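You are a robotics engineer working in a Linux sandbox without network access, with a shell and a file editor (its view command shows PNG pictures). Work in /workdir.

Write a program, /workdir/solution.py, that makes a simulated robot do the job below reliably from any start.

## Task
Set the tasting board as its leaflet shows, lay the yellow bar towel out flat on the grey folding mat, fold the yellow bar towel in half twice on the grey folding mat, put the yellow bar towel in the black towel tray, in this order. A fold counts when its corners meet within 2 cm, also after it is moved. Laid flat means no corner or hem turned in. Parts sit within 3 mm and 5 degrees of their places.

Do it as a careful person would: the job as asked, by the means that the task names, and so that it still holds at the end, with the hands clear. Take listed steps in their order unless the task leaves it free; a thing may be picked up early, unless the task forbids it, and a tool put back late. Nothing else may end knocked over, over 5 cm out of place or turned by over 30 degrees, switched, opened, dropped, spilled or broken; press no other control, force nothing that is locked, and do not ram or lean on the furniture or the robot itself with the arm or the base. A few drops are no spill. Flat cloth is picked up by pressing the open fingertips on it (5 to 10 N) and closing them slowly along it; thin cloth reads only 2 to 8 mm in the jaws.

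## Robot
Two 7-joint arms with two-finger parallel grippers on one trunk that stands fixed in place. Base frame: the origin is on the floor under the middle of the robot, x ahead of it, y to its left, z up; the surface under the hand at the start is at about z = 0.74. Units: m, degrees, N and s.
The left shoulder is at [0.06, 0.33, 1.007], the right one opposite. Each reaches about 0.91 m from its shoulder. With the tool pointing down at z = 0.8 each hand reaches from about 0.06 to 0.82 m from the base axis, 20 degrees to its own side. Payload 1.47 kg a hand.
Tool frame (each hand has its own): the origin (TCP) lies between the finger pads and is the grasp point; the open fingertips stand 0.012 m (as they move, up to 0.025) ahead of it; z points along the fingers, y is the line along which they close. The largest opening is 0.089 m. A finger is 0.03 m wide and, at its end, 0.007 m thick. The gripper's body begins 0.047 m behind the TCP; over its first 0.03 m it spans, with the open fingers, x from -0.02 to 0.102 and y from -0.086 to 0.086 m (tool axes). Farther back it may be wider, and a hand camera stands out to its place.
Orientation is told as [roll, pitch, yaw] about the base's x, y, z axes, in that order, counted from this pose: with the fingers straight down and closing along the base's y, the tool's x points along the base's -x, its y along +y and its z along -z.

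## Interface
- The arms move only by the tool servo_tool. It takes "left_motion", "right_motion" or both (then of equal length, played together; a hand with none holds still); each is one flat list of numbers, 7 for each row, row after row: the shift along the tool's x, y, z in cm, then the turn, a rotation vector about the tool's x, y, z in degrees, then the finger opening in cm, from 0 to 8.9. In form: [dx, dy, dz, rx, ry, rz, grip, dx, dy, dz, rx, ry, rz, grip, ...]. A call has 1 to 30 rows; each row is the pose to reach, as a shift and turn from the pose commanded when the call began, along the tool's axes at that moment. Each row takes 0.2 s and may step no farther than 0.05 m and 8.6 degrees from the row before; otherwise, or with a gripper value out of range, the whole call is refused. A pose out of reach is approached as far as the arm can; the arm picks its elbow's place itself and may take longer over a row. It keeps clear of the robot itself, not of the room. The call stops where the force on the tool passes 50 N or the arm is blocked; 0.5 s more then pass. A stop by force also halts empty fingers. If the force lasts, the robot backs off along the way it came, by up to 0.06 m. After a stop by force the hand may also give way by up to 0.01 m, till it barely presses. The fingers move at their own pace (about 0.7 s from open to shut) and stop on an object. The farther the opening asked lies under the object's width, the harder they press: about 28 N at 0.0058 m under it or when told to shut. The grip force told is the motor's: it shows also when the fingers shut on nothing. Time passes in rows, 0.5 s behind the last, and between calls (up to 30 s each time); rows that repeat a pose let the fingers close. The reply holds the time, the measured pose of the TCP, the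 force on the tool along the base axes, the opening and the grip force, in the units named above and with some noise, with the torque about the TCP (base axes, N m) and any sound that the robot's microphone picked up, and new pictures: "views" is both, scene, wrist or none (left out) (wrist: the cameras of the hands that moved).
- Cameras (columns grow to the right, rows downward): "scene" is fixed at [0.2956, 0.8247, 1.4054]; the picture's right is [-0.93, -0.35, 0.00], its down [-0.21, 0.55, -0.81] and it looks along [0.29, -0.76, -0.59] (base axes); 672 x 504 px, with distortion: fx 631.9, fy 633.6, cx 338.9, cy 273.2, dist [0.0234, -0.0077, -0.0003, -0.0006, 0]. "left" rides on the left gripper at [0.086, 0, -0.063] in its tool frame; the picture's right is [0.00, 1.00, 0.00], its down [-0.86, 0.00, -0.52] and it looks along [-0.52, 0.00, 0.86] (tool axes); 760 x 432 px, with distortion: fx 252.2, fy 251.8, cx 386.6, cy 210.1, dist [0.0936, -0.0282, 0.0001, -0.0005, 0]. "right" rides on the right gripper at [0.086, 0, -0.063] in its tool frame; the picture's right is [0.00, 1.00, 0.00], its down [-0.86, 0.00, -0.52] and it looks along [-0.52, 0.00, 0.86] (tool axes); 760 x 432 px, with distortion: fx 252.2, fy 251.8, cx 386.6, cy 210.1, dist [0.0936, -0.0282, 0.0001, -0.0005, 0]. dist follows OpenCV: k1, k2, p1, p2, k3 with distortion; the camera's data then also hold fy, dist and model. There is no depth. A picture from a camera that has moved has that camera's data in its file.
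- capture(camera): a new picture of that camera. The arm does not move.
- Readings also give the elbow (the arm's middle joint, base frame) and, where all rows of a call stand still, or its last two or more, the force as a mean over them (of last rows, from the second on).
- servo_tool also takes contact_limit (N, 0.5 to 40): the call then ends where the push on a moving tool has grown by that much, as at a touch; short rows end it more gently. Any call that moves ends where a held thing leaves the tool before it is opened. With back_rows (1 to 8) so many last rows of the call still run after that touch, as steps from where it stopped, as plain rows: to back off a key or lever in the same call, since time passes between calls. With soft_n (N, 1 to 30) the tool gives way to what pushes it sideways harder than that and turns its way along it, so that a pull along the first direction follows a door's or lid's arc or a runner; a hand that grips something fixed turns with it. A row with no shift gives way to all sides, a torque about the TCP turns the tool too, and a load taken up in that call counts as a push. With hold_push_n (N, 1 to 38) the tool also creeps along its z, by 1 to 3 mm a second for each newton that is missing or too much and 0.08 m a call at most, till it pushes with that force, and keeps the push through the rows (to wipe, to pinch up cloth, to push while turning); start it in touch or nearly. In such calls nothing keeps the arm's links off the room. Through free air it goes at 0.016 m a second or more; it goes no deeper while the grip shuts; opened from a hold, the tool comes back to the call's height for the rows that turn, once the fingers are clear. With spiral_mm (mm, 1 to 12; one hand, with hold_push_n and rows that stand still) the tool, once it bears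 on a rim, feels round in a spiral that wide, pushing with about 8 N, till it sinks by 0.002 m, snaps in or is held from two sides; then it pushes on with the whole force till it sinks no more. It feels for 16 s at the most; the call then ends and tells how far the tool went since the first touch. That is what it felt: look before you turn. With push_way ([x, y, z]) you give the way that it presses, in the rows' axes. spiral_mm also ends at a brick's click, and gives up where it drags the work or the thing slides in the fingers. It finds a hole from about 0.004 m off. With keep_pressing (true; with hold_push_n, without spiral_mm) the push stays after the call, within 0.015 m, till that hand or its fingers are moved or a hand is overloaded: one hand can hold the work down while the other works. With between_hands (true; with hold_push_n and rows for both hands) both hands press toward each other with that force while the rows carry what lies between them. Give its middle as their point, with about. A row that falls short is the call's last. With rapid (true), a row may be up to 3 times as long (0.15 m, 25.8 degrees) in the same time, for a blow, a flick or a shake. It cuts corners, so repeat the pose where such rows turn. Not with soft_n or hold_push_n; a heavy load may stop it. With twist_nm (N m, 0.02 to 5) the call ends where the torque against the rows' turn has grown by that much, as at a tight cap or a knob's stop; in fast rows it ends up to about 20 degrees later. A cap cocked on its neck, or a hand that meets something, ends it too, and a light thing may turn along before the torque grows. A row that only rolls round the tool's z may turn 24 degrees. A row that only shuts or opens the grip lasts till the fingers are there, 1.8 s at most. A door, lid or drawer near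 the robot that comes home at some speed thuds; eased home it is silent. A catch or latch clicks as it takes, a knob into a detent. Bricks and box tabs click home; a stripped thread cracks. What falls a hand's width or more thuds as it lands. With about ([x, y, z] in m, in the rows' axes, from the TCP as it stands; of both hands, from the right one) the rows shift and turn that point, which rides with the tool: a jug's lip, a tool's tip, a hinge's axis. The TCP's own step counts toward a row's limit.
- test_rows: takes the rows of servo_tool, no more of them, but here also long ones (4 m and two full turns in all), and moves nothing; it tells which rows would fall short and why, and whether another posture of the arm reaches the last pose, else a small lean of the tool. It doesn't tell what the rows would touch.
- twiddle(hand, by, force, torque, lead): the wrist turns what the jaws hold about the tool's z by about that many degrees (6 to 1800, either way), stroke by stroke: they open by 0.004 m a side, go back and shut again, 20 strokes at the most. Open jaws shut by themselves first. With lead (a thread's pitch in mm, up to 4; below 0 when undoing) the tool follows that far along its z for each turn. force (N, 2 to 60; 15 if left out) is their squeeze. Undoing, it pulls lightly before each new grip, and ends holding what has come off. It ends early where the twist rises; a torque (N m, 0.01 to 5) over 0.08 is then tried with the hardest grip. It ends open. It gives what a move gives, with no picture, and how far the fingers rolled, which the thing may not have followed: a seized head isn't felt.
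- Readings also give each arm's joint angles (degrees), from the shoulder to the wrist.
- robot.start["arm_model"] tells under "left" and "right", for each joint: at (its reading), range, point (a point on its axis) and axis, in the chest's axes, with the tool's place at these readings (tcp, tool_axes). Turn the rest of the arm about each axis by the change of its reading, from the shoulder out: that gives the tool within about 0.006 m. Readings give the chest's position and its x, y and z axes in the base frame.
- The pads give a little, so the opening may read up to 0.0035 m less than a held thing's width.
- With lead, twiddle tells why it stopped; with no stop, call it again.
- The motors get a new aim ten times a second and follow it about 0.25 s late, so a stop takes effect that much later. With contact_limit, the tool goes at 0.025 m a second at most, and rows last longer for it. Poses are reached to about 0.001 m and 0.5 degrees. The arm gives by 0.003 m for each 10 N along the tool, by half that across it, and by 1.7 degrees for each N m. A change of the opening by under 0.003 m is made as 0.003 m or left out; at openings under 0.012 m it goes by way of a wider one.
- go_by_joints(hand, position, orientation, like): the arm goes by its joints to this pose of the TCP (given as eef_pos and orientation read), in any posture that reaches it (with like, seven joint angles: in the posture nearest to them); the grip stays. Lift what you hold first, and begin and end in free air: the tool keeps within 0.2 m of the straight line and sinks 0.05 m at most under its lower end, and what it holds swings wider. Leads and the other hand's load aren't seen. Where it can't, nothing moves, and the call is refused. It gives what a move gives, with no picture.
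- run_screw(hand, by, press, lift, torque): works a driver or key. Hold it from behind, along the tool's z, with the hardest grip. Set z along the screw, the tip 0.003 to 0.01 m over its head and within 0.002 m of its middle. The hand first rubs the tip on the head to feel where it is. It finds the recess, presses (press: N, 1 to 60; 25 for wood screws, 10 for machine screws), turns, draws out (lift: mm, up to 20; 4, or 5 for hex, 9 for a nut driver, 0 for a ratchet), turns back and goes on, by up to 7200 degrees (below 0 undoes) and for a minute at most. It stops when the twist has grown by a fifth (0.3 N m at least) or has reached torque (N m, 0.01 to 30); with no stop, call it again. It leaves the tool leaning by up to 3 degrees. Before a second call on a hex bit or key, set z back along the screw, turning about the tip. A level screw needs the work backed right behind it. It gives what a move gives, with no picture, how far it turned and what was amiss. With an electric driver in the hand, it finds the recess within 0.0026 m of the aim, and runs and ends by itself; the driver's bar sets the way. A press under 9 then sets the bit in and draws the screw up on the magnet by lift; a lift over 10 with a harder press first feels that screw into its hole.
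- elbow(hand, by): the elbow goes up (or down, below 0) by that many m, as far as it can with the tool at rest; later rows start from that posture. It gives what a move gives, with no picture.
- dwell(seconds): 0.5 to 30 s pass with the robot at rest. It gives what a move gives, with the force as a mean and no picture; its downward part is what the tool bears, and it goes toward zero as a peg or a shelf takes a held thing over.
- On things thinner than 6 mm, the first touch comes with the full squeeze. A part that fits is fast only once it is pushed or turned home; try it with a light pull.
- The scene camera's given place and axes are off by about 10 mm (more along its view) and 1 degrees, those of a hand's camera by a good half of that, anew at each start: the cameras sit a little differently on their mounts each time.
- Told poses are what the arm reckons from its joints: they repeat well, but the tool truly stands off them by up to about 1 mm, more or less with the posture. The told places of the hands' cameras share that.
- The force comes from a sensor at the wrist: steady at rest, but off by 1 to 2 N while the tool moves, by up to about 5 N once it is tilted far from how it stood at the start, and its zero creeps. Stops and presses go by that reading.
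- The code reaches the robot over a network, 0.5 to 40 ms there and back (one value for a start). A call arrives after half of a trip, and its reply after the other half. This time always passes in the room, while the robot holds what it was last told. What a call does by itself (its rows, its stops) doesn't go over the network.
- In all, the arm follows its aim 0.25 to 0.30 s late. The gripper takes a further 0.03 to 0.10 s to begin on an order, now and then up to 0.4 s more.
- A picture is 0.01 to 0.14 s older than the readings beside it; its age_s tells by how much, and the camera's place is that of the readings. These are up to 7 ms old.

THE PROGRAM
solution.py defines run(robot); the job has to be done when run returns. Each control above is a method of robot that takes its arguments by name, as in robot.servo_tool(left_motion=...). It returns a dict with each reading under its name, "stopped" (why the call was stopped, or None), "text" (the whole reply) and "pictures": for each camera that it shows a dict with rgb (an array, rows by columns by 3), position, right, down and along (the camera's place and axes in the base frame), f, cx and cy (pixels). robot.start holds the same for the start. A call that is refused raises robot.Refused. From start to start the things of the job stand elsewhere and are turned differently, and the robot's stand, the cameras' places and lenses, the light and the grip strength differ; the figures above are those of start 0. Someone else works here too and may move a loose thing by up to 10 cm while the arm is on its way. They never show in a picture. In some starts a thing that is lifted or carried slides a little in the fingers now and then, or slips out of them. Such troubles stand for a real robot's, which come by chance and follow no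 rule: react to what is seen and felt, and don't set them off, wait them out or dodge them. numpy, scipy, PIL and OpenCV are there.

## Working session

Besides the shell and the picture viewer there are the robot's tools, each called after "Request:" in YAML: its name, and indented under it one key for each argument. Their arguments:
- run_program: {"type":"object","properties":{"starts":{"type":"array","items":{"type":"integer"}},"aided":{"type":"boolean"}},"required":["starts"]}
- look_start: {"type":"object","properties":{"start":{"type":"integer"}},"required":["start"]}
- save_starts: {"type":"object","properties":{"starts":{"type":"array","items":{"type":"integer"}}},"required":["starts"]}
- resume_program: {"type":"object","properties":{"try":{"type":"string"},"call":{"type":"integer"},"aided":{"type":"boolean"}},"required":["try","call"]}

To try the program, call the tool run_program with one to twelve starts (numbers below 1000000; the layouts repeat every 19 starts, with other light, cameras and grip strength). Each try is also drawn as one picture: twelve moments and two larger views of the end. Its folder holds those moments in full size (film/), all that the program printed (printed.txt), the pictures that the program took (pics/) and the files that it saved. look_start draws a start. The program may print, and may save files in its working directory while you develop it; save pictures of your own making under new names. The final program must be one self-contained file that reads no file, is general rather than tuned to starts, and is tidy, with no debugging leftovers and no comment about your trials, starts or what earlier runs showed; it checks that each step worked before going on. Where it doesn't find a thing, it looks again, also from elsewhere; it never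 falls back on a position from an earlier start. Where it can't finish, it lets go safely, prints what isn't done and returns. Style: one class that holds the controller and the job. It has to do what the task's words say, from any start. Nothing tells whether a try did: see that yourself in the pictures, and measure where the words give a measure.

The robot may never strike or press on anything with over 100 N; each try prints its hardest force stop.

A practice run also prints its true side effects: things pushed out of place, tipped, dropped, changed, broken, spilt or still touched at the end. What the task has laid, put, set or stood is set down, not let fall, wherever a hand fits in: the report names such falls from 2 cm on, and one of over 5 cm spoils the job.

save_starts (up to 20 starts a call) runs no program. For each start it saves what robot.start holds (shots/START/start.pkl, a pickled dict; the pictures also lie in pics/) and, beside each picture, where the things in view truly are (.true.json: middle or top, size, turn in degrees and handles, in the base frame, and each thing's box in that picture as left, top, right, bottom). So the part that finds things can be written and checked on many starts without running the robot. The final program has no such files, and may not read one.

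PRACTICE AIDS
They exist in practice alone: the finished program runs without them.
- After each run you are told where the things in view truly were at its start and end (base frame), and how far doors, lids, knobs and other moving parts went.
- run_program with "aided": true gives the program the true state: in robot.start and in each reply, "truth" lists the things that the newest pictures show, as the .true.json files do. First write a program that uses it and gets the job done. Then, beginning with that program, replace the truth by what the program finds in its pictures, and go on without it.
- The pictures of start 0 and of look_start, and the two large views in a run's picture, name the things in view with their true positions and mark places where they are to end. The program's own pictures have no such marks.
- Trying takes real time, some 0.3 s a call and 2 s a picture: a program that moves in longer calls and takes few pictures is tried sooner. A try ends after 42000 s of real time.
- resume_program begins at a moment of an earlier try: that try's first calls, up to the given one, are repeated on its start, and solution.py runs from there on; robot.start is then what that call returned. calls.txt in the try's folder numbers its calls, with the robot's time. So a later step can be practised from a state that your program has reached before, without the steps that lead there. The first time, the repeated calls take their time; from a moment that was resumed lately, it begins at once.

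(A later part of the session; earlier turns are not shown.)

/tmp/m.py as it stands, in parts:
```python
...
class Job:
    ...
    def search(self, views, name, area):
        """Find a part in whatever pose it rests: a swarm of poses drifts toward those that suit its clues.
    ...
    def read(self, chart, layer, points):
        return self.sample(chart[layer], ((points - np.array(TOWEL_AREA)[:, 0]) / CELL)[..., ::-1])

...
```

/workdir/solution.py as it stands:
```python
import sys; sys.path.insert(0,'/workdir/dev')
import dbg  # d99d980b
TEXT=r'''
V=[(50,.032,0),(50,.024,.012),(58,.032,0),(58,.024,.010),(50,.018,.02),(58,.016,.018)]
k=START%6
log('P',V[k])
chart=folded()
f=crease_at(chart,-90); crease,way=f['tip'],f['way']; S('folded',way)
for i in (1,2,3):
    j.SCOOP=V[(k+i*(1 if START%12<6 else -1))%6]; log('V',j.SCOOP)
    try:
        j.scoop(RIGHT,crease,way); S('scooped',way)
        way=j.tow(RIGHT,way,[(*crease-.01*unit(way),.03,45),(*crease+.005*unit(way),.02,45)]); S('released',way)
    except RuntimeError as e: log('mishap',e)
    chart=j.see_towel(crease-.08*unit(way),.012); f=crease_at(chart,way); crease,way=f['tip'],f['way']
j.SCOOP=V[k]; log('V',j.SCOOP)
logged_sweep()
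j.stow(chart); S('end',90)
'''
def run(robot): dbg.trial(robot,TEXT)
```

```bash
cd /workdir && cat > tmp/ss.py <<'E'
import sys,re,glob
for d in sorted(glob.glob('/workdir/runs/'+sys.argv[1]+'*')):
    L=open(d+'/log.txt').read().split('\n'); print('==',d[-3:]); last=None
    for i,l in enumerate(L):
        if l.startswith('V'): print(l)
        elif ' S ' in l:
            tag=l.split()[2]
            if tag=='scooped' or (tag=='tow' and 'towed' not in L[i+1] ): continue
            print('   ',re.sub(r'\s+',' ',l.split(' w ')[0]))
        elif re.search(r't\d+ (scoop|mishap)',l): print('   ',re.sub(r'(\.\d)\d+',r'\1',re.sub(r'\s+',' ',l)))
        elif '!!' in l or 'Error' in l: print('   ',l[:150])
E
python tmp/ss.py 111_start40[4-9]; python tmp/ss.py 111_start41
```

```text
== 404
    #159 S folded [490 -74 746] al [ 2 3 -2 -2] lat [ 0 1 -2 1] z [8 6 6 5] max 5
V (50, 0.024, 0.012)
     t384 scoop [ 439.6 -277.0] -86.8 0.8 4.4
    #171 S released [486 -88 746] al [ 8 1 -4 -4] lat [ 2 0 -2 0] z [8 5 6 5] max 13
V (50, 0.032, 0)
     t409 scoop [ 439.3 -291.9] -85.6 0.8 4.8
    #185 S released [ 487 -104 746] al [ 8 2 -5 -5] lat [ 2 1 -3 0] z [8 5 6 5] max 14
V (58, 0.016, 0.018)
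     t433 scoop [ 439.8 -309.1] -85.9 2.6 0.8
V (58, 0.032, 0)
     t456 scoop [ 436.6 -287.5 ] -85.9 2.2 2.1
     t460 mishap not all layers of the towel are caught
     t479 scoop [ 432.1 -267.3] -87.1 2.2 2.1
     t483 mishap not all layers of the towel are caught
     t502 scoop [ 429.5 -247.2] -87.3 2.5 2.1
     t506 mishap not all layers of the towel are caught
     t525 scoop [ 427.6 -227.2] -87.7 2.3 2.1
     t529 mishap not all layers of the towel are caught
     t548 scoop [ 426.3 -207.1] -87.9 2.3 2.1
     t552 mishap not all layers of the towel are caught
        raise RuntimeError('the towel is not in the tray')
    RuntimeError: the towel is not in the tray
== 405
    #109 !! ['left hand out of reach, approached as far as the arm can: row 15 (row 15: joint 1 at its end (1 is at the shoulder); short by 0.005 m and 0.
    #110 !! ['left hand out of reach, approached as far as the arm can: row 1 (row 1: joint 1 at its end (1 is at the shoulder); short by 0.006 m and 0.0 
    #111 !! ['left hand out of reach, approached as far as the arm can: row 1 (row 1: joint 1 at its end (1 is at the shoulder); short by 0.006 m and 0.0 
    #148 S folded [ 491 -115 743] al [-5 -2 4 4] lat [ 2 3 -2 -3] z [7 1 3 1] max 11
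V (58, 0.032, 0)
     t350 scoop [ 440.7 -320.9] -87.1 2.2 4.4
    #160 S released [ 488 -146 743] al [ 0 -2 1 1] lat [ 2 3 -2 -2] z [7 2 3 1] max 7
V (50, 0.024, 0.012)
     t374 scoop [ 439.5 -341.0] -85.2 0.6 4.4
    #174 S released [ 489 -174 744] al [ 4 1 -2 -2] lat [ 3 3 -3 -4] z [9 3 4 1] max 11
V (50, 0.032, 0)
     t398 scoop [ 439.7 -368.0] -85.3 0.6 4.4
    #188 S released [ 490 -204 744] al [ 8 2 -5 -5] lat [ 5 3 -4 -5] z [8 3 5 1] max 17
V (58, 0.024, 0.01)
     t422 scoop [ 441.2 -402.5] -85.8 5.6 6.8
    #215 S tow [ 648 -215 744] al [ 9 3 -6 -6] lat [ 8 3 -5 -6] z [8 4 5 1] max 21
     t473 scoop [699.8 -15.0] 93.3 1.9 2.9
     t477 mishap not all layers of the towel are caught
     t500 scoop [701.0 -46.7] 93.9 2.3 2.9
     t504 mishap not all layers of the towel are caught
     t526 scoop [705.6 -80.2] 93.3 2.2 2.9
     t531 mishap not all layers of the towel are caught
     t554 scoop [ 706.0 -112.9] 93.0 2.2 2.5
     t558 mishap not all layers of the towel are caught
        raise RuntimeError('the towel is not in the tray')
    RuntimeError: the towel is not in the tray
== 406
     t147 mishap a corner of the towel is missed
    #164 S folded [488 -45 751] al [-9 2 3 4] lat [-1 -2 0 2] z [33 5 4 3] max 32
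V (58, 0.024, 0.01)
     t379 scoop [ 446.7 -242.9] -83.3 2.2 4.1
    #176 S released [480 -66 752] al [-4 2 1 1] lat [-3 -2 2 3] z [30 10 5 3] max 28
V (58, 0.032, 0)
     t404 scoop [ 448.8 -260.4] -79.4 2.3 4.1
    #190 S released [478 -81 751] al [ 1 2 -2 -2] lat [ 0 -3 1 3] z [22 13 5 3] max 19
V (50, 0.024, 0.012)
     t429 scoop [ 450.7 -274.2] -80.2 0.8 4.3
    #204 S released [ 480 -109 750] al [ 4 3 -3 -4] lat [ 2 -4 0 2] z [19 13 6 4] max 17
V (50, 0.018, 0.02)
     t453 scoop [ 454.0 -306.6] -79.5 1.2 4.1
    #227 S tow [ 551 -118 751] al [ 5 4 -5 -4] lat [ 4 -2 -2 0] z [20 13 7 5] max 17
     t500 scoop [628.6 61.2] 84.9 1.1 4.3
    #252 S tow [567 224 756] al [ 7 8 -7 -8] lat [ 8 1 -5 -4] z [25 16 12 11] max 23
    #257 S end [567 223 756] al [ 8 9 -8 -8] lat [ 7 0 -5 -4] z [24 16 12 11] max 23
== 407
    #164 S folded [489 -98 746] al [-2 4 -2 -1] lat [-1 1 0 1] z [8 8 5 1] max 8
V (50, 0.018, 0.02)
     t395 scoop [ 432.1 -296.8] -89.2 1.2 4.8
    #176 S released [ 489 -115 746] al [ 6 4 -6 -5] lat [ 3 0 -3 -1] z [7 8 7 3] max 13
V (58, 0.024, 0.01)
     t420 scoop [ 431.2 -313.0] -88.2 2.4 3.1
    #190 S released [ 481 -126 746] al [ 6 4 -5 -5] lat [ 3 0 -3 -1] z [7 8 7 3] max 12
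V (58, 0.032, 0)
     t444 scoop [ 430.0 -327.2] -86.4 2.4 3.1
    #204 S released [ 482 -140 746] al [ 7 5 -6 -6] lat [ 3 0 -2 -1] z [7 8 7 3] max 13
V (58, 0.016, 0.018)
     t469 scoop [ 429.6 -341.2] -86.8 2.6 2.5
     t473 mishap not all layers of the towel are caught
     t491 scoop [ 427.1 -307.3 ] -87.2 2.3 2.0
     t495 mishap not all layers of the towel are caught
     t513 scoop [ 423. -283.] -90.0 2.4 2.0
     t518 mishap not all layers of the towel are caught
     t536 scoop [ 422. -259.] -90.0 2.5 2.0
     t540 mishap not all layers of the towel are caught
     t558 scoop [ 424.7 -236.7] -88.8 2.4 2.0
     t562 mishap not all layers of the towel are caught
        raise RuntimeError('the towel is not in the tray')
    RuntimeError: the towel is not in the tray
== 408
    #163 S folded [491 2 746] al [-5 0 2 4] lat [ 0 -1 0 1] z [12 9 3 1] max 14
V (50, 0.024, 0.012)
     t370 scoop [ 442.1 -204.9] -86.4 0.8 4.3
    #175 S released [492 -30 748] al [ 2 2 -3 -1] lat [ 3 0 -2 -2] z [12 10 7 1] max 12
V (58, 0.032, 0)
     t396 scoop [ 440.0 -222.3] -86.3 2.4 4.3
    #189 S released [494 -59 748] al [ 4 3 -4 -3] lat [ 4 0 -2 -2] z [12 10 8 1] max 14
V (58, 0.024, 0.01)
     t420 scoop [ 440.6 -253.0] -86.4 2.3 5.2
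    #203 S released [494 -89 748] al [ 7 3 -6 -4] lat [ 5 1 -3 -3] z [12 10 8 1] max 17
V (50, 0.032, 0)
     t444 scoop [ 441.2 -287.3] -86.5 1.0 6.4
    #227 !! ['right hand out of reach, approached as far as the arm can: row 5 (row 5: joint 1 at its end (1 is at the shoulder); short by 0.006 m and 1.0
    #228 !! ['right hand out of reach, approached as far as the arm can: row 2 (row 2: joint 1 at its end (1 is at the shoulder); short by 0.007 m and 1.0
    #229 !! ['right hand out of reach, approached as far as the arm can: row 2 (row 2: joint 1 at its end (1 is at the shoulder); short by 0.007 m and 1.0
    #231 !! ['right hand out of reach, approached as far as the arm can: row 2 (row 2: joint 1 at its end (1 is at the shoulder); short by 0.008 m and 1.0
    #232 !! ['right hand out of reach, approached as far as the arm can: row 2 (row 2: joint 1 at its end (1 is at the shoulder); short by 0.007 m and 1.0
    #233 !! ['right hand out of reach, approached as far as the arm can: row 2 (row 2: joint 1 at its end (1 is at the shoulder); short by 0.008 m and 1.0
    #234 S tow [ 632 -140 746] al [14 0 -8 -7] lat [20 -4 -8 -8] z [7 9 8 1] max 35
    #235 !! ['right hand out of reach, approached as far as the arm can: row 2 (row 2: joint 1 at its end (1 is at the shoulder); short by 0.005 m and 0.0
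    #236 !! ['right hand out of reach, approached as far as the arm can: row 5 (row 5: joint 1 at its end (1 is at the shoulder); short by 0.005 m and 0.0
    #237 !! ['right hand out of reach, approached as far as the arm can: row 2 (row 2: joint 1 at its end (1 is at the shoulder); short by 0.012 m and 0.0
     t500 scoop [701.8 57.0 ] 86.9 1.3 2.4
     t505 mishap not all layers of the towel are caught
     t528 scoop [694.1 32.9 ] 88.9 1.4 3.2
    #277 S tow [671 257 750] al [ 27 3 -15 -16] lat [ 28 -3 -12 -13] z [ 8 11 15 5] max 59
    #282 S end [671 257 750] al [ 27 3 -15 -16] lat [ 28 -3 -12 -13] z [ 8 11 15 5] max 59
== 409
    #165 S folded [486 10 744] al [-2 -3 3 3] lat [ 2 -7 2 3] z [8 2 4 1] max 12
V (58, 0.032, 0)
     t391 scoop [ 438.2 -198.9 ] -87.4 2.2 4.1
    #177 S released [483 -16 745] al [ 0 -4 2 1] lat [ 0 -6 3 4] z [9 4 5 1] max 11
V (58, 0.024, 0.01)
     t415 scoop [ 435.7 -209.0] -85.4 2.0 4.1
    #191 S released [479 -40 745] al [ 3 -3 0 0] lat [ 0 -6 2 4] z [9 6 5 1] max 11
V (50, 0.018, 0.02)
     t438 scoop [ 434.4 -234.9] -85.3 0.8 4.1
    #205 S released [482 -72 745] al [ 6 -4 -1 -1] lat [ 0 -6 2 4] z [8 6 6 1] max 11
V (50, 0.024, 0.012)
     t463 scoop [ 435.7 -270.8] -85.8 0.7 4.1
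    #229 !! ['right hand out of reach, approached as far as the arm can: row 5 (row 5: joint 1 at its end (1 is at the shoulder); short by 0.003 m and 0.0
    #230 !! ['right hand out of reach, approached as far as the arm can: row 2 (row 2: joint 1 at its end (1 is at the shoulder); short by 0.007 m and 1.0
    #231 !! ['right hand out of reach, approached as far as the arm can: row 2 (row 2: joint 1 at its end (1 is at the shoulder); short by 0.006 m and 1.0
    #232 S tow [ 620 -107 743] al [13 -6 -4 -4] lat [ 19 -11 -5 -3] z [1 6 5 1] max 35
    #233 !! ['right hand out of reach, approached as far as the arm can: row 2 (row 2: joint 1 at its end (1 is at the shoulder); short by 0.006 m and 0.0
    #234 !! ['right hand out of reach, approached as far as the arm can: row 5 (row 5: joint 1 at its end (1 is at the shoulder); short by 0.004 m and 0.0
    #235 !! ['right hand out of reach, approached as far as the arm can: row 2 (row 2: joint 1 at its end (1 is at the shoulder); short by 0.016 m and 0.0
     t515 scoop [677. 91.] 90.0 0.9 8.5
    #260 S tow [613 267 748] al [ 31 1 -15 -17] lat [ 33 -6 -14 -13] z [ 5 8 13 5] max 67
    #265 S end [613 267 748] al [ 31 1 -14 -17] lat [ 33 -6 -15 -14] z [ 5 8 13 5] max 67
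== 410
    #160 S folded [490 -90 746] al [ 0 2 0 -2] lat [-2 0 1 1] z [9 8 5 4] max 6
V (58, 0.024, 0.01)
     t379 scoop [ 435.9 -294.6] -87.1 2.6 3.6
    #172 S released [ 479 -102 748] al [ 3 4 -2 -4] lat [-2 0 1 0] z [11 10 5 4] max 10
V (50, 0.018, 0.02)
     t403 scoop [ 436.2 -307.3] -85.0 1.0 5.3
    #186 S released [ 472 -118 747] al [ 5 3 -3 -5] lat [-2 0 1 1] z [9 8 6 4] max 11
V (58, 0.016, 0.018)
     t427 scoop [ 436.6 -324.3] -83.0 2.6 3.6
    #200 S released [ 473 -137 747] al [ 6 3 -4 -6] lat [-1 0 1 1] z [9 8 6 5] max 12
V (58, 0.032, 0)
     t451 scoop [ 437.6 -342.7] -83.1 2.8 4.3
    #225 S tow [ 596 -191 747] al [ 6 3 -3 -5] lat [-1 0 1 0] z [9 8 6 5] max 12
    #234 !! ['the left forearm leant on something, up to 15 N', 'stopped in row 5 (left hand): the arm was blocked (forearm on something outside); the com
    #236 !! ['the left forearm leant on something, up to 22 N']
     t500 scoop [671.6 -1.9] 85.7 18.6 0.0
     t505 mishap not all layers of the towel are caught
     t527 scoop [672.0 -1.4] 85.9 3.0 2.4
     t532 mishap not all layers of the towel are caught
     t554 scoop [670.9 -35.0] 85.1 3.4 2.4
     t559 mishap not all layers of the towel are caught
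     t581 scoop [669.5 -67.7] 84.2 3.3 1.7
     t586 mishap not all layers of the towel are caught
        raise RuntimeError('the towel is not in the tray')
    RuntimeError: the towel is not in the tray
== 411
    #144 S folded [492 -40 744] al [ 0 2 0 -2] lat [ 1 3 0 -3] z [8 4 4 1] max 8
V (50, 0.018, 0.02)
     t353 scoop [ 440.8 -242.9] -87.8 0.8 4.8
    #156 S released [489 -56 744] al [ 7 4 -4 -6] lat [ 3 4 -2 -5] z [8 4 5 1] max 17
V (58, 0.016, 0.018)
     t377 scoop [ 439.8 -257.4] -86.6 2.4 5.5
    #170 S released [491 -70 744] al [ 7 5 -5 -7] lat [ 4 4 -2 -5] z [8 3 6 1] max 18
V (50, 0.032, 0)
     t402 scoop [ 439.4 -271.0] -87.1 0.9 4.3
    #184 S released [494 -92 744] al [ 12 5 -7 -10] lat [ 7 4 -4 -7] z [7 3 7 1] max 26
V (58, 0.024, 0.01)
     t428 scoop [ 442.3 -293.4 ] -87.1 2.5 10.1
    #207 S tow [ 517 -115 744] al [ 18 5 -11 -13] lat [13 1 -6 -8] z [5 1 7 1] max 37
     t475 scoop [639.5 54.5 ] 70.9 2.5 1.9
     t480 mishap not all layers of the towel are caught
     t504 scoop [624.4 31.1] 72.0 2.5 0.7
     t509 mishap not all layers of the towel are caught
     t533 scoop [619.6 7.4] 71.2 2.8 0.7
     t538 mishap not all layers of the towel are caught
     t562 scoop [610.8 -16.5] 71.5 2.6 1.7
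     t567 mishap not all layers of the towel are caught
        raise RuntimeError('the towel is not in the tray')
    RuntimeError: the towel is not in the tray
```

```bash
cd /workdir && ls runs | awk -F_ '{print $1}' | uniq -c | awk '{printf "%s(%s) ",$2,$1}'; echo; ls runs/110*/ ; ls *.md notes* 2>/dev/null; for n in 050 055 060 063 066 069 072 075 078 081 084 092 096 100; do d=$(ls -d runs/${n}_* | head -1); echo "--- $d"; sed -n '4,14p' $d/solution.py 2>/dev/null | cut -c1-160; done
```

```text
002(1) 003(1) 004(4) 005(1) 006(6) 007(2) 008(4) 009(6) 010(4) 011(6) 012(1) 013(1) 014(1) 015(1) 016(10) 017(9) 018(3) 019(9) 020(1) 021(1) 022(6) 023(4) 024(1) 025(6) 026(1) 027(1) 028(1) 029(1) 030(1) 031(1) 032(1) 033(1) 034(1) 035(1) 036(1) 037(1) 038(1) 039(1) 040(1) 041(6) 042(6) 043(6) 044(6) 045(1) 046(1) 047(1) 048(12) 049(12) 050(1) 051(1) 052(1) 053(1) 054(1) 055(1) 056(1) 057(1) 058(1) 059(1) 060(1) 061(1) 062(1) 063(1) 064(1) 065(1) 066(1) 067(1) 068(1) 069(1) 070(1) 071(1) 072(1) 073(1) 074(1) 075(1) 076(1) 077(1) 078(1) 079(1) 080(1) 081(1) 082(1) 083(1) 084(1) 085(1) 086(1) 087(1) 088(1) 089(1) 090(12) 091(12) 092(1) 093(1) 094(1) 095(1) 096(1) 097(1) 098(1) 099(1) 100(1) 101(1) 102(1) 103(1) 104(1) 105(1) 106(1) 107(1) 108(1) 109(1) 110(1) 111(12) 
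calls.txt
film
film.png
log.txt
main.py
pics
printed.txt
rec
solution.py
--- runs/050_start327
restore('049_start327',120)
P=pick(50,[(.008,.056,6),(.0,.07,4),(.015,.089,3)])
chart,q=strip()
M,u,n,yaw=midfold(q,*P)
h=.205-P[1]/2
st=lambda a,up:aim(M+a*u,.766+up,yaw)
j.go(RIGHT,st(.19,h+.045),pace=.02,rest=3)
j.go(RIGHT,st(.18,h+.035),st(.03,h-.02),st(-.11,.035),st(-.14,.008),pace=.02,rest=1)
T('laid',LEFT)
j.release({RIGHT:None},.035)
j.look_down(RIGHT,M+.07*n)
--- runs/055_start327
restore('049_start327',120)
P=pick(54,[dict(sg=1),dict(sg=-1,dy=-.002)])
chart,q=strip()
onefold(q,**P)
'''
def run(robot): dbg.trial(robot,TEXT)
--- runs/060_start327
restore('049_start327',106)
P=pick(59,[dict(off=.006,k=dict(far_in=.003,tilt=10)),dict(off=.006,k=dict(far_in=-.02,near_in=-.01,tilt=0)),dict(off=0,k=dict(far_in=.003,near_in=0,tilt=0,forc
chart=j.see_towel(j.towel_place()+(.12,.03))
chart=across(chart,off=P['off'])
chart=along(chart,**P['k'])
'''
def run(robot): dbg.trial(robot,TEXT)
--- runs/063_start327
restore('049_start327',106)
P=pick(62,[dict(span=.075,force=10),dict(span=.056,force=17),dict(span=.05,force=10,twice=.055),dict(span=.05,force=6,twice=.055)])
chart=j.see_towel(j.towel_place()+(.12,.03))
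chart=across(chart)
chart=along(chart,far_in=.012,near_in=0,tilt=0,**P)
'''
def run(robot): dbg.trial(robot,TEXT)
--- runs/066_start327
restore('049_start327',106)
P=pick(66,[dict(iron=3),dict(iron=3,span=.085,force=14),dict(iron=0)])
chart=j.see_towel(j.towel_place()+(.12,.03))
chart=across(chart)
chart=along(chart,**P,lands=[dict(slope=.3,endup=.009),dict(slope=.2,endup=.009),dict(slope=.3,lean=35,endup=.009),dict(slope=.22,lean=35,endup=.009,pace=.04)])
'''
def run(robot): dbg.trial(robot,TEXT)
--- runs/069_start327
restore('049_start327',106)
chart=j.see_towel(j.towel_place()+(.12,.03))
chart=lengthwise(chart)
q=j.quad(chart); log('quad',[np.round(c['tip']*1000) for c in q])
y=(q[0]['tip'][1]+q[3]['tip'][1])/2
scoop(y)
cfold(y)
j.look_down(RIGHT,vec(j.mat[0,3],y),1.0); T('end',RIGHT)
'''
def run(robot): dbg.trial(robot,TEXT)
--- runs/072_start327
restore('049_start327',120)
chart,q=strip()
K=q[3]['tip']; long=heading(q[0]['tip']-K); short=long-90
K=j.edge(chart,K+.035*unit(long),short)-.035*unit(long)
g=(unit(long)+unit(short))/2**.5; e=(unit(long)-unit(short))/2**.5
eye=aim((.42,-.5),.83,-270,(0,25))
for depth in (.028,.05):
    ly=lift_loop(LEFT,K,long,short,.03,depth)
    j.travel({RIGHT:eye},grip=OPEN); T('pinched',RIGHT)
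    for d,h in ((.06,.06),(.085,.085),(.1,.11),(.11,.135)):
        j.go(LEFT,tipped(np.r_[K+d*g+.015*e,TABLE+h],ly,-30*e),pace=.012,rest=2); T('lift',RIGHT)
--- runs/075_start327
restore('074_start327',30)
chart,q=strip(vec(.43,-.22),.01)
K=q[0]['tip']; long=heading(q[3]['tip']-K); short=long+90
K=j.edge(chart,K+.035*unit(long),short)-.035*unit(long); log('K',K,long)
p,u=scoop(LEFT,K,long,short,a=.026,depth=.032,lean=20)
D('held')
O=np.r_[K,TABLE]+.075*u3(short); P=lambda d,h,be:pitched(LEFT,O+d*u3(long)+h*UP,long,short,be)
j.go(LEFT,P(.05,.13,25),P(.08,.2,5),P(.08,.24,0),pace=.015,rest=3); T('hang',LEFT); D('hangS')
j.go(LEFT,P(.17,.19,5),P(.12,.14,10),P(.02,.05,25),P(-.01,.025,25),pace=.015,rest=2); T('laid',LEFT)
unclasp(LEFT,-u3(long)); T('free',LEFT); D('end')
'''
--- runs/078_start327
restore('074_start327',30)
V=pick(76,[dict(depth=.032,thick=.006),dict(depth=.05,thick=.006,down=.045),dict(depth=.034,thick=.009,lean=0)])
K=vec(.357,-.119); long=-86.05; short=long+90
p,u=scoop(LEFT,K,long,short,**{**dict(a=.026,lean=20),**V})
D('held')
O=np.r_[K,TABLE]+.075*u3(short); P=lambda d,h,be:pitched(LEFT,O+d*u3(long)+h*UP,long,short,be)
j.go(LEFT,P(.05,.13,25),P(.08,.2,5),P(.08,.24,0),pace=.015,rest=3); D('hangS')
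j.go(LEFT,P(.17,.19,5),P(.12,.14,10),P(.02,.05,25),P(-.01,.025,25),pace=.015,rest=2)
unclasp(LEFT,-u3(long)); T('free',LEFT); D('end')
'''
def run(robot): dbg.trial(robot,TEXT)
--- runs/081_start327
restore('074_start327',30)
V=pick(81,[dict(flip=True),dict(flip=False),dict(flip=True,swing=15)])
chart=j.see_towel(vec(FOLD_X + 0.07, j.mat[1, 3] - 0.05), 0.01)
j.stow(chart,**V)
D('end')
chart = j.chart(j.look_down(LEFT, j.tray[:2, 3], 1.0), 0.014)
log('TRAY', j.misfit(chart, BREADTH / 2, LENGTH / 2) * 1000)
j.travel(REST)
'''
def run(robot): dbg.trial(robot,TEXT)
--- runs/084_start327
restore('049_start327',106)
chart=j.see_towel(j.towel_place() + (0.12, 0.03))
Job.lay_out=lambda s:chart
j.do_towel()
D('end')
'''
def run(robot): dbg.trial(robot,TEXT)
--- runs/092_start386
restore('091_start386',163)
P=pick(92,[(.026,30),(.034,30),(.022,30),(.030,0)])
depth,lean=P
D('start')
chart=j.see_towel(vec(FOLD_X+.07,j.mat[1,3]-.05),.01)
fold=crease_of(chart); log(fold)
fold=nip(LEFT,fold,depth,lean)
D('nipped')
j.travel({RIGHT:aim((.25,fold['tip'][1]+.1),.9,-180,(50,0))}) if 0 else None
hang(LEFT,fold,lean)
j.look(LEFT)
--- runs/096_start386
restore('091_start386',163)
P=pick(93,[(RIGHT,.026,0),(RIGHT,.036,0),(RIGHT,.046,0),(RIGHT,.02,0)])
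hand,depth,lean=P
for k in range(2):
    chart=j.see_towel(vec(FOLD_X+.07,j.mat[1,3]-.05),.01)
    fold=crease_of(chart)
    fold=nip(hand,fold,depth,lean)
    D('nipped')
    hang(hand,fold,lean)
    j.look(hand)
    draw_down(hand,fold,0,lean)
--- runs/100_start386
restore('091_start386',163)
P=pick(100,[(.024,.006,.04),(.036,.006,.04),(.024,.012,.04),(.018,.006,.06)])
depth,thick,high=P
chart=j.see_towel(vec(FOLD_X+.07,j.mat[1,3]-.05),.01)
fold=crease_at(chart,-90)
tx,ty=j.tray[:2,3]; be=j.board_end(); g=fold['tip']-.02*unit(fold['way'])
way=nip2(RIGHT,fold,fold['way']-90,0)
way=tow2(RIGHT,way,[(g[0]+.1,g[1]+.02,.015),(g[0]+.17,g[1]+.09,.015),(g[0]+.2,g[1]+.17,.012)])
unnip(RIGHT,way)
chart=j.see_towel(g+(.15,.1),.01)
fold=crease_at(chart,way)
```

```bash
cd /workdir && for n in 074 075 076 077 078 079 080 081 082 083; do d=$(ls -d runs/${n}_* | head -1); echo "--- $d"; grep -v ' look ' $d/log.txt | tail -9 | cut -c1-150; done; for n in 090 091; do for d in runs/${n}_*; do echo -n "${d: -3}: "; sed -n '/FOLD2/,$p' $d/log.txt | grep -v ' look ' | grep -v FOLD2 | cut -c1-60 | tr '\n' '|' | cut -c1-260; echo; done; done
```

```text
--- runs/074_start327
#11 flap [[394,-400,766],[416,-404,765],[478,-19,752],[479,-17,742]] top 896 open 0.38 d 22 10 393 390 390 392 w 2.8 60.5
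#13 astride [[394,-400,766],[416,-404,765],[478,-19,752],[479,-17,742]] top 896 open 0.38 d 22 10 393 390 390 392 w 2.8 60.5
#15 shut [[396,-401,769],[419,-404,766],[476,-25,752],[477,-23,741]] top 896 open 0.39 d 23 11 387 383 384 386 w 2.8 2.5
#20 dragged [[468,-434,956],[481,-404,957],[487,-132,752],[488,-130,741]] top 963 open 0.36 d 32 11 372 340 364 348 w 29.5 2.5
#22 over [[484,-163,814],[474,-154,776],[487,-132,752],[488,-130,741]] top 816 open 0.27 d 40 11 80 35 69 44 w 29.5 2.5
#24 laid [[484,-138,793],[475,-131,759],[487,-128,751],[488,-125,741]] top 796 open 0.26 d 35 10 53 14 43 23 w 29.5 2.5
#27 free [[491,-125,750],[491,-126,749],[489,-126,746],[489,-124,741]] top 763 open 0.27 d 1 5 9 3 4 8 w 29.5 20.5
#28 fold2 [ 490 -125  741] [[1,0,9],[1,-1,8],[-1,-1,5],[-1,1,0]] max 9 w 29.5 20.5
#30 top [[491,-125,750],[491,-126,749],[489,-126,746],[489,-124,741]] top 763 open 0.27 d 1 5 9 3 4 8 w 29.5 88.7
--- runs/075_start327
#11 flap [[433,-117,790],[430,-115,787],[428,-112,790],[404,-132,763]] top 902 open 0.13 d 4 41 42 4 7 39 w 60.1 4.0
#13 astride [[433,-117,789],[430,-115,787],[428,-112,790],[404,-131,763]] top 902 open 0.13 d 4 40 41 4 7 38 w 60.1 4.0
#15 shut [[416,-126,788],[415,-124,784],[408,-124,787],[400,-125,770]] top 902 open 0.12 d 4 18 24 7 8 20 w 4.3 4.3
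#19 held [ 411 -124  770] [[6,-2,17],[5,1,14],[-2,1,17],[-10,0,0]] max 23 w 4.0 30.4
#21 hang [[470,-198,1013],[473,-197,1015],[471,-192,1019],[459,-149,1003]] top 1018 open 0.08 d 3 47 51 6 8 51 w 4.0 30.4
#22 hangS [ 468 -184 1003] [[2,-13,10],[5,-13,12],[3,-8,16],[-9,35,0]] max 51 w 4.0 30.4
#24 laid [[461,-93,798],[465,-91,799],[463,-84,801],[469,-58,782]] top 801 open 0.25 d 4 32 39 7 9 37 w 4.0 30.4
#27 free [[460,-60,748],[463,-56,748],[465,-49,747],[483,-44,745]] top 765 open 0.29 d 4 18 28 7 12 23 w 19.5 30.4
#28 end [468 -52 745] [[-8,-8,3],[-5,-4,3],[-3,3,2],[15,8,0]] max 28 w 19.5 30.4
--- runs/076_start327
  touch -1.458
#6 pinched [[508,-133,749],[510,-135,749],[508,-135,745],[509,-133,741]] top 767 open 0.26 d 2 4 8 4 4 8 w 43.7 4.0
#9 flap [[437,-115,774],[425,-124,763],[421,-121,764],[413,-122,760]] top 893 open 0.15 d 18 9 28 5 19 12 w 59.5 4.0
#11 astride [[436,-115,773],[425,-124,763],[421,-121,764],[413,-122,760]] top 893 open 0.15 d 17 9 27 5 18 12 w 59.5 4.0
#13 shut [[416,-128,770],[414,-130,763],[411,-129,764],[404,-130,762]] top 893 open 0.14 d 7 7 14 3 7 10 w 4.3 4.0
#17 held [ 412 -128  762] [[6,2,8],[3,-2,0],[-1,1,2],[-7,-1,0]] max 15 w 4.0 30.1
#19 hangS [ 483 -178  994] [[3,-16,15],[13,-12,12],[9,-5,16],[-24,33,0]] max 59 w 4.0 30.1
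#23 free [[478,-60,749],[486,-59,749],[485,-56,748],[490,-52,741]] top 764 open 0.28 d 8 9 16 3 8 11 w 19.5 30.1
#24 end [485 -57 741] [[-7,-3,8],[1,-2,8],[0,1,7],[5,5,0]] max 16 w 19.5 30.1
--- runs/077_start327
  touch -1.083
#6 pinched [[495,-124,750],[496,-125,749],[493,-126,745],[494,-124,741]] top 783 open 0.24 d 1 4 9 5 5 8 w 61.7 10.5
#9 flap [[438,-125,805],[427,-134,797],[426,-131,798],[401,-132,795]] top 904 open 0.13 d 16 25 38 3 15 26 w 61.7 9.9
#11 astride [[438,-125,805],[427,-134,797],[426,-131,798],[401,-132,795]] top 904 open 0.13 d 16 25 38 3 15 26 w 61.7 9.9
#13 shut [[421,-136,803],[427,-139,798],[420,-136,799],[411,-133,798]] top 904 open 0.13 d 8 9 11 7 4 17 w 4.3 9.9
#17 held [ 420 -136  797] [[2,0,5],[7,-2,0],[0,0,1],[-10,2,0]] max 17 w 4.3 29.5
#19 hangS [ 473 -193  994] [[-5,-3,7],[1,-5,0],[2,0,9],[4,8,11]] max 17 w 4.3 29.5
#23 free [[460,-71,748],[467,-74,749],[468,-67,749],[470,-58,743]] top 773 open 0.26 d 7 10 17 7 9 17 w 20.5 29.5
#24 end [466 -68 743] [[-6,-3,5],[1,-6,6],[2,1,6],[4,10,0]] max 17 w 20.5 29.5
--- runs/078_start327
#4 !! ['right hand out of reach, approached as far as the arm can: row 8 (row 8: joint 7 at its end (1 is at the shoulder); short by 0.001 m and 3.0 d
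#6 pinched [[496,-128,750],[498,-130,749],[495,-130,746],[496,-128,741]] top 770 open 0.26 d 3 5 9 4 4 8 w 45.6 3.7
#9 flap [[459,-96,794],[450,-95,786],[448,-93,787],[434,-94,779]] top 900 open 0.15 d 12 16 29 3 13 17 w 59.5 3.7
#11 astride [[491,-135,795],[483,-118,790],[476,-119,794],[433,-91,781]] top 900 open 0.15 d 19 52 74 8 21 57 w 59.5 3.7
#13 shut [[455,-178,790],[466,-146,801],[459,-139,800],[410,-93,781]] top 900 open 0.14 d 35 69 96 9 40 79 w 5.3 3.7
#17 held [ 448 -139  781] [[7,-40,9],[18,-6,21],[11,0,20],[-37,46,0]] max 97 w 5.3 29.5
#19 hangS [ 448 -202  946] [[18,5,0],[3,-26,24],[4,-24,32],[-24,44,38]] max 76 w 4.7 29.5
#23 free [[463,-35,752],[469,-28,747],[468,-20,748],[475,-15,742]] top 774 open 0.25 d 10 10 25 8 16 15 w 19.5 29.5
#24 end [469 -24 742] [[-6,-11,10],[0,-3,5],[-1,5,6],[6,10,0]] max 25 w 19.5 29.5
--- runs/079_start327
  File "trial", line 7, in <module>
  File "main.py", line 1571, in stow
    corner = self.take_end(LEFT, self.squared(chart, self.quad(chart)[0], 0.15), 4)
                                 ~~~~~~~~~~~~^^^^^^^^^^^^^^^^^^^^^^^^^^^^^^^^^^
  File "main.py", line 1469, in squared
    fold = self.edge(chart, beside(corner, 0.05, 0, 0)[:2], corner['short'])
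                            ^^^^^^
NameError: name 'beside' is not defined

--- runs/080_start327
  File "trial", line 7, in <module>
  File "main.py", line 1571, in stow
    corner = self.take_end(LEFT, self.squared(chart, self.quad(chart)[0], 0.15), 4)
                                 ~~~~~~~~~~~~^^^^^^^^^^^^^^^^^^^^^^^^^^^^^^^^^^
  File "main.py", line 1469, in squared
    fold = self.edge(chart, beside(corner, 0.05, 0, 0)[:2], corner['short'])
                            ^^^^^^
NameError: name 'beside' is not defined

--- runs/081_start327
P 81 {'flip': True}
  t335 K [ 355.534 -126.385] [ 354.264 -134.322] -85.07
  t343 lifter -1.458 3.7
  t368 clasp 4.0
  t392 tray seen True [722.087 257.514] [711.794 257.688]
#28 end [763 158 749] [[4,-19,0],[11,-16,5],[12,-14,7],[-26,50,5]] max 75 w 20.1 29.5
TRAY [ 9.792 -7.581 -6.448  0.087  7.126]
--- runs/082_start327
P 82 {'flip': False}
  t335 K [ 354.865 -127.573] [ 353.525 -135.504] -84.052
  t343 lifter -1.358 3.7
  t368 clasp 4.0
  t390 tray seen True [722.087 257.514] [724.59  254.712]
#27 end [791 369 745] [[-6,-4,8],[1,-4,7],[0,3,8],[4,6,0]] max 16 w 20.1 29.5
TRAY [-7.174 -5.172  6.447 -2.649 10.327]
--- runs/083_start327
    ~~~~~~~~~^^^^^^^
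  File "main.py", line 1603, in stow
    corner = self.take_end(LEFT, self.squared(chart, self.quad(chart)[0], 0.15), 4)
  File "main.py", line 1549, in take_end
    corner = self.lift_end(other, corner, plies)
  File "main.py", line 1541, in lift_end
    raise Mishap('not all layers of the towel are caught')
RuntimeError: not all layers of the towel are caught

380:   t358 K [ 359.066 -144.593] [ 359.922 -142.78 ] -88.502|  t366 lifter -0.366 4.5|  t382 low -17.132 35.75|  t391 clasp 4.5|  t414 tray seen True [720.151 205.409] [721.428 202.83 ]|  t433 TRAY [  0.372  -2.743  13.419 -28.706   9.725]|#198 end [798 303 745] [

381:   t358 K [354.886 -87.201] [356.825 -87.183] -89.817|  t366 lifter -0.866 13.2|  t382 low 13.231 19.75|  t395 clasp 2.4|  t417 tray seen True [670.741 254.551] [670.611 253.806]|  t436 TRAY [-15.542 143.444 -49.041 139.457  23.503]|#193 end [652 251 747] [[71,

384:   t346 K [356.155 -84.338] [357.986 -84.138] -88.836|  t355 lifter -0.566 12.7|  t370 low 13.923 19.75|  t384 clasp 2.9|  t406 tray seen True [719.205 255.434] [720.257 254.283]|  t424 TRAY [   2.882  210.274 -123.118  186.34    78.767]|#190 end [709 241 747] 

385:   t362 K [357.026 -57.529] [358.422 -59.886] -87.624|  t370 lifter -0.966 11.3|  t385 low 4.976 20.75|  t398 clasp 2.8|  t420 tray seen True [620.253 306.99 ] [620.021 303.859]|#192 !! ['left hand out of reach, approached as far as the a|  t448 TRAY [ -10.761 

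386:   t364 K [ 358.964 -119.49 ] [ 355.223 -123.901] -87.584|  t373 lifter -0.866 11.8|  t389 low -1.458 19.0|  t403 clasp 3.0|  t425 tray seen True [721.44  255.907] [721.804 254.369]|  t443 TRAY [  13.408  186.733 -105.691  171.698   60.501]|#196 end [703 236 74

387: 
388: 
389:   t460 K [340.776  25.391] [340.832  24.984] -93.85|  t469 lifter -0.666 12.9|  t484 low 12.369 20.75|  t498 clasp 2.6|  t520 tray seen True [719.035 356.456] [719.209 355.178]|#236 !! ['left hand out of reach, approached as far as the a|  t538 TRAY [-25.422 1

390:   t478 K [353.07    2.839] [353.551   2.142] -85.325|  t487 lifter -0.966 3.3|  t503 low -18.306 29.75|  t513 clasp 4.4|  t535 tray seen True [671.966 355.456] [671.266 354.196]|#248 !! ['left hand out of reach, approached as far as the a|#249 !! ['left hand o

392:   t430 K [349.032 -34.046] [348.718 -35.113] -82.687|  t438 lifter -0.766 2.8|  t453 low -18.068 21.0|  t462 clasp 4.4|  t485 tray seen True [620.604 306.167] [622.572 303.591]|#225 !! ['left hand out of reach, approached as far as the a|  t511 TRAY [-11.926  

393: 
395: 
380:   t369 K [ 354.862 -151.923] [ 354.632 -148.622] -86.727|  t378 lifter 0.111 13.1|  t395 low -17.046 32.5|  t404 clasp 4.5|  t426 tray seen True [720.371 205.543] [720.455 204.928]|  t450 TRAY [ -0.701  -4.929  14.419 -30.85   13.975]|#199 end [784 306 745] [[

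381:   t364 K [355.237 -95.512] [355.196 -94.953] -87.708|  t372 lifter -0.369 3.2|  t388 low -17.925 29.25|  t398 clasp 4.4|  t420 tray seen True [670.788 254.906] [671.368 253.712]|  t445 TRAY [  1.066 -11.872   6.106 -35.491  11.28 ]|#200 end [736 364 748] [[-30

384:   t350 K [358.039 -98.623] [ 358.063 -100.153] -88.775|  t358 lifter -0.311 13.2|  t374 low 20.971 20.25|  t388 clasp 2.9|  t409 tray seen True [719.936 255.661] [720.024 254.788]|  t434 TRAY [-11.981 186.328 -99.622 178.249  75.227]|#194 end [717 248 741] [[4

385:   t354 K [349.971 -72.348] [350.243 -74.047] -88.794|  t362 lifter -0.389 3.9|  t378 low -5.092 27.5|  t387 clasp 4.4|  t409 tray seen True [621.401 306.847] [620.062 303.535]|  t436 TRAY [-8.442 -5.951 13.164 -3.922 10.795]|#197 end [691 408 745] [[-26,0,11],

386:   t366 K [ 357.712 -117.982] [ 356.271 -123.937] -85.424|  t375 lifter -0.469 3.7|  t391 low -10.44 21.75|  t400 clasp 4.4|  t423 tray seen True [721.337 255.562] [720.397 253.617]|  t448 TRAY [-10.051  -7.223   4.752   0.439  10.305]|#202 end [770 346 745] [[

387:   t340 K [356.696 -37.44 ] [354.651 -39.412] -89.589|  t347 lifter -1.011 13.3|  t362 low 8.334 24.5|  t376 clasp 2.3|  t397 tray seen True [621.102 303.176] [621.634 302.488]|  t424 TRAY [  -0.737  207.359 -121.702  183.935   77.821]|#187 end [607 294 746] [[

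389:   t360 K [354.413   2.941] [355.002   0.188] -86.842|  t370 lifter -0.569 3.3|  t384 low -13.615 24.75|  t394 clasp 4.3|  t417 tray seen True [719.12  356.282] [719.266 354.735]|#188 !! ['left hand out of reach, approached as far as the a|#189 !! ['left hand o

390:   t355 K [356.588  13.074] [356.75    7.444] -86.564|  t364 lifter -1.011 3.7|  t380 low -19.703 37.0|  t385 clasp 4.4|#180 !! ['left hand out of reach, approached as far as the a|#181 !! ['left hand out of reach, approached as far as the a|#182 !! ['left hand

391:   t356 K [359.251 -91.349] [359.373 -93.344] -87.71|  t366 lifter -0.089 12.7|  t380 low -15.802 21.0|  t385 clasp 2.9|  t406 tray seen True [670.414 257.211] [670.417 253.591]|  t430 TRAY [  0.47  162.08  -78.436 155.155  55.236]|#195 end [639 222 743] [[72,1

392:   t353 K [357.257 -37.359] [357.129 -41.444] -87.7|  t362 lifter -0.389 12.4|  t377 low 14.724 21.75|  t391 clasp 2.8|  t412 tray seen False [621.065 303.027] [621.065 303.027]|  t440 TRAY [ -7.677 102.757  -4.219 167.709  32.324]|#191 end [636 300 741] [[27,1

393:   t428 K [360.239 -46.742] [358.498 -50.099] -86.415|  t437 lifter -0.569 4.8|  t452 low -26.721 37.5|  t461 clasp 4.5|  t483 tray seen True [670.495 305.769] [672.211 304.918]|#223 !! ['left hand out of reach, approached as far as the a|  t508 TRAY [  0.937  

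395:   t367 K [354.533 -88.458] [355.415 -90.407] -86.67|  t376 lifter -1.111 3.4|  t392 low -22.218 30.0|  t401 clasp 4.6|  t423 tray seen True [619.431 305.448] [621.105 303.768]|  t450 TRAY [ -4.285   1.123   2.365 -36.274  13.3  ]|#201 end [686 414 749] [[-26,-
```

```bash
cd /workdir && for n in 101 102 103 104 105 106; do d=$(ls -d runs/${n}_* | head -1); echo "--- $d"; grep -v ' look ' $d/log.txt | sed 's/ F \[.*//' | cut -c1-130 | head -9; done; grep -l pleat runs/*/log.txt
```

```text
--- runs/101_start386
P 101 (0.036, 0.006, 0.04)
nip d 0.024 lean 0 edge [ 444. -315.] -86 moved -5 up -1.1 W 6.3
nip d 0.036 lean 30 edge [ 659. -125.] 33 moved -3 up -0.1 W 6.3
#20 nipped [ 447 -184  744] al [ 5 -1 -1 -3] lat [ 7  2 -6 -2] max 14 w 6.3
#22 towed [586 -66 745] al [11  5 -8 -8] lat [ 9  4 -8 -5] max 25 w 4.4
#24 raised [599  14 745] al [ 12   7  -9 -10] lat [ 8  4 -8 -4] max 26 w 4.1
#26 half [622 108 762] al [ 11  10 -11 -10] lat [11  5 -8 -7] max 32 w 4.1
#28 in [624 171 761] al [ 11   9 -10 -11] lat [ 4  2 -5 -2] max 30 w 4.1
#30 down [624 171 761] al [ 11   9 -10 -11] lat [ 4  2 -5 -2] max 30 w 4.4
--- runs/102_start386
P 102 (0.024, 0.012, 0.04)
nip d 0.024 lean 0 edge [ 444. -315.] -86 moved -5 up -0.9 W 5.2
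nip d 0.024 lean 30 edge [ 657. -128.] 36 moved -5 up -0.7 W 4.4
#20 nipped [ 450 -198  743] al [ 0  1  1 -1] lat [ 5  3 -6 -2] max 11 w 4.4
#22 towed [580 -77 745] al [ 5  6 -5 -6] lat [ 7  5 -8 -4] max 18 w 4.1
#24 raised [593   9 745] al [ 6  7 -6 -7] lat [ 7  5 -8 -4] max 19 w 4.1
#26 half [619  99 757] al [ 6  9 -9 -6] lat [ 8  4 -7 -5] max 23 w 4.1
#28 in [622 174 761] al [ 7  7 -6 -8] lat [ 4  4 -5 -3] max 26 w 4.1
#30 down [623 174 762] al [ 8  8 -7 -9] lat [ 3  4 -4 -2] max 27 w 4.1
--- runs/103_start386
P 103 (0.018, 0.006, 0.06)
nip d 0.024 lean 0 edge [ 444. -315.] -86 moved -5 up -0.9 W 5.2
nip d 0.018 lean 30 edge [ 657. -127.] 37 moved -2 up -0.3 W 4.1
#20 nipped [ 457 -194  744] al [ 2  3 -2 -3] lat [ 6  3 -6 -3] max 12 w 4.1
#22 towed [581 -81 745] al [ 7  7 -7 -7] lat [ 7  6 -9 -4] max 21 w 4.1
#24 raised [592   6 745] al [ 9  8 -8 -9] lat [ 7  5 -8 -4] max 23 w 3.7
#26 half [618 100 757] al [  8  11 -11  -8] lat [ 9  4 -8 -5] max 29 w 3.7
#28 in [623 184 761] al [  9   9  -9 -10] lat [ 4  3 -5 -2] max 27 w 3.7
#30 down [622 184 762] al [ 10   9  -9 -10] lat [ 4  4 -5 -3] max 30 w 4.1
--- runs/104_start386
#6 !! ['left hand out of reach, approached as far as the arm can: row 17 (row 17: the arm would meet the other arm; short by 0.022
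#9 !! ['left hand out of reach, approached as far as the arm can: row 5 (row 5: the arm would meet the other arm; short by 0.02 m 
#10 !! ['left hand out of reach, approached as far as the arm can: row 1 (row 1: the arm would meet the other arm; short by 0.01 m
Traceback (most recent call last):
  File "/workdir/dev/dbg.py", line 34, in launch
    if step: step(j,g)
             ~~~~^^^^^
  File "/workdir/dev/dbg.py", line 40, in step
    g.update(j=j,log=log); exec(compile(open('/workdir/dev/x.py').read(),'x.py','exec'),g); exec(compile(text,'trial','exec'),g)
--- runs/105_start386
P 105 (45, 0.012)
#1 start [ 494 -114  742] al [-4 -2  3  2] lat [ 3  2 -4  0] max 10 w 88.8
scoop 45 0.012 edge [ 435. -315.] up -1.0 W 4.8
#11 nipped [ 496 -118  744] al [ 3  1 -1 -2] lat [ 6  2 -6 -2] max 12 w 34.8
#13 moved 4.4 [ 496 -159  744] al [ 4  1 -2 -3] lat [ 6  2 -6 -2] max 13 w 34.8
#15 moved 4.1 [ 495 -191  744] al [ 4  1 -2 -3] lat [ 6  2 -6 -2] max 14 w 34.8
#17 moved 4.1 [ 495 -210  744] al [ 3  1 -2 -3] lat [ 6  2 -6 -2] max 13 w 34.8
#19 moved 4.4 [ 495 -210  744] al [ 4  2 -2 -3] lat [ 6  2 -6 -2] max 13 w 34.8
#22 free [ 495 -210  744] al [ 4  1 -2 -3] lat [ 6  2 -6 -2] max 13 w 34.8
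--- runs/106_start386
P 106 (45, 0.024)
#1 start [ 494 -114  742] al [-4 -2  3  2] lat [ 3  2 -4  0] max 10 w 88.8
scoop 45 0.024 edge [ 435. -315.] up -1.0 W 4.8
#11 nipped [ 495 -108  744] al [ 1 -1  1 -1] lat [ 4  2 -5 -1] max 9 w 34.8
#13 moved 4.4 [ 494 -148  744] al [ 3  1 -1 -3] lat [ 5  2 -5 -1] max 10 w 34.8
#15 moved 4.4 [ 495 -179  744] al [ 3  1 -1 -3] lat [ 5  2 -5 -1] max 10 w 34.8
#17 moved 4.4 [ 495 -198  744] al [ 3  2 -2 -3] lat [ 5  2 -5 -1] max 10 w 34.8
#19 moved 4.8 [ 495 -199  744] al [ 3  1 -2 -3] lat [ 5  2 -5 -1] max 11 w 34.8
#22 free [ 495 -199  744] al [ 3  1 -2 -3] lat [ 5  2 -5 -1] max 11 w 34.8
runs/098_start386/log.txt
```

```bash
cd /workdir && cat tmp/pics.py | head -30; grep -n "look right" runs/111_start402/log.txt | tail -12 | cut -c1-40
```

```text
import sys,glob,pickle,cv2,numpy as np
# pics.py out cols scale crop|- dir:idx,idx ...
out,cols,sc,crop=sys.argv[1],int(sys.argv[2]),float(sys.argv[3]),sys.argv[4]; ims=[]
for a in sys.argv[5:]:
    d,ix=a.split(':')
    for i in ix.split(','):
        n,kw,o=pickle.load(open(glob.glob('/workdir/runs/%s/rec/%04d*'%(d,int(i)))[0],'rb')); im=o['pictures'][kw['camera']]['rgb'][:,:,::-1]
        if crop!='-': c=list(map(int,crop.split(','))); im=im[c[1]:c[3],c[0]:c[2]]
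        im=cv2.resize(im,None,fx=sc,fy=sc,interpolation=cv2.INTER_CUBIC if sc>1 else cv2.INTER_AREA); cv2.putText(im,d.split('t')[-1]+' #'+i,(4,16),0,.5,(0,0,255),1); ims.append(im)
H=max(i.shape[0] for i in ims);W=max(i.shape[1] for i in ims); o=np.zeros(((len(ims)+cols-1)//cols*H,cols*W,3),np.uint8)
for k,i in enumerate(ims): o[k//cols*H:k//cols*H+i.shape[0],k%cols*W:k%cols*W+i.shape[1]]=i
cv2.imwrite(out,o)
48:#101 look right [[277,-401,741],[543,
51:#112 look right [[482,-415,744],[488,
55:#124 look right [[401,-406,786],[422,
59:#143 look right [[491,-95,750],[488,-
63:#146 look right [[491,-95,750],[488,-
69:#158 look right [[485,-122,750],[483,
71:#160 look right [[485,-122,750],[483,
77:#172 look right [[486,-152,749],[483,
79:#174 look right [[486,-152,749],[483,
85:#186 look right [[488,-182,748],[483,
87:#188 look right [[488,-182,748],[483,
99:#213 look right [[606,-170,748],[612,
```

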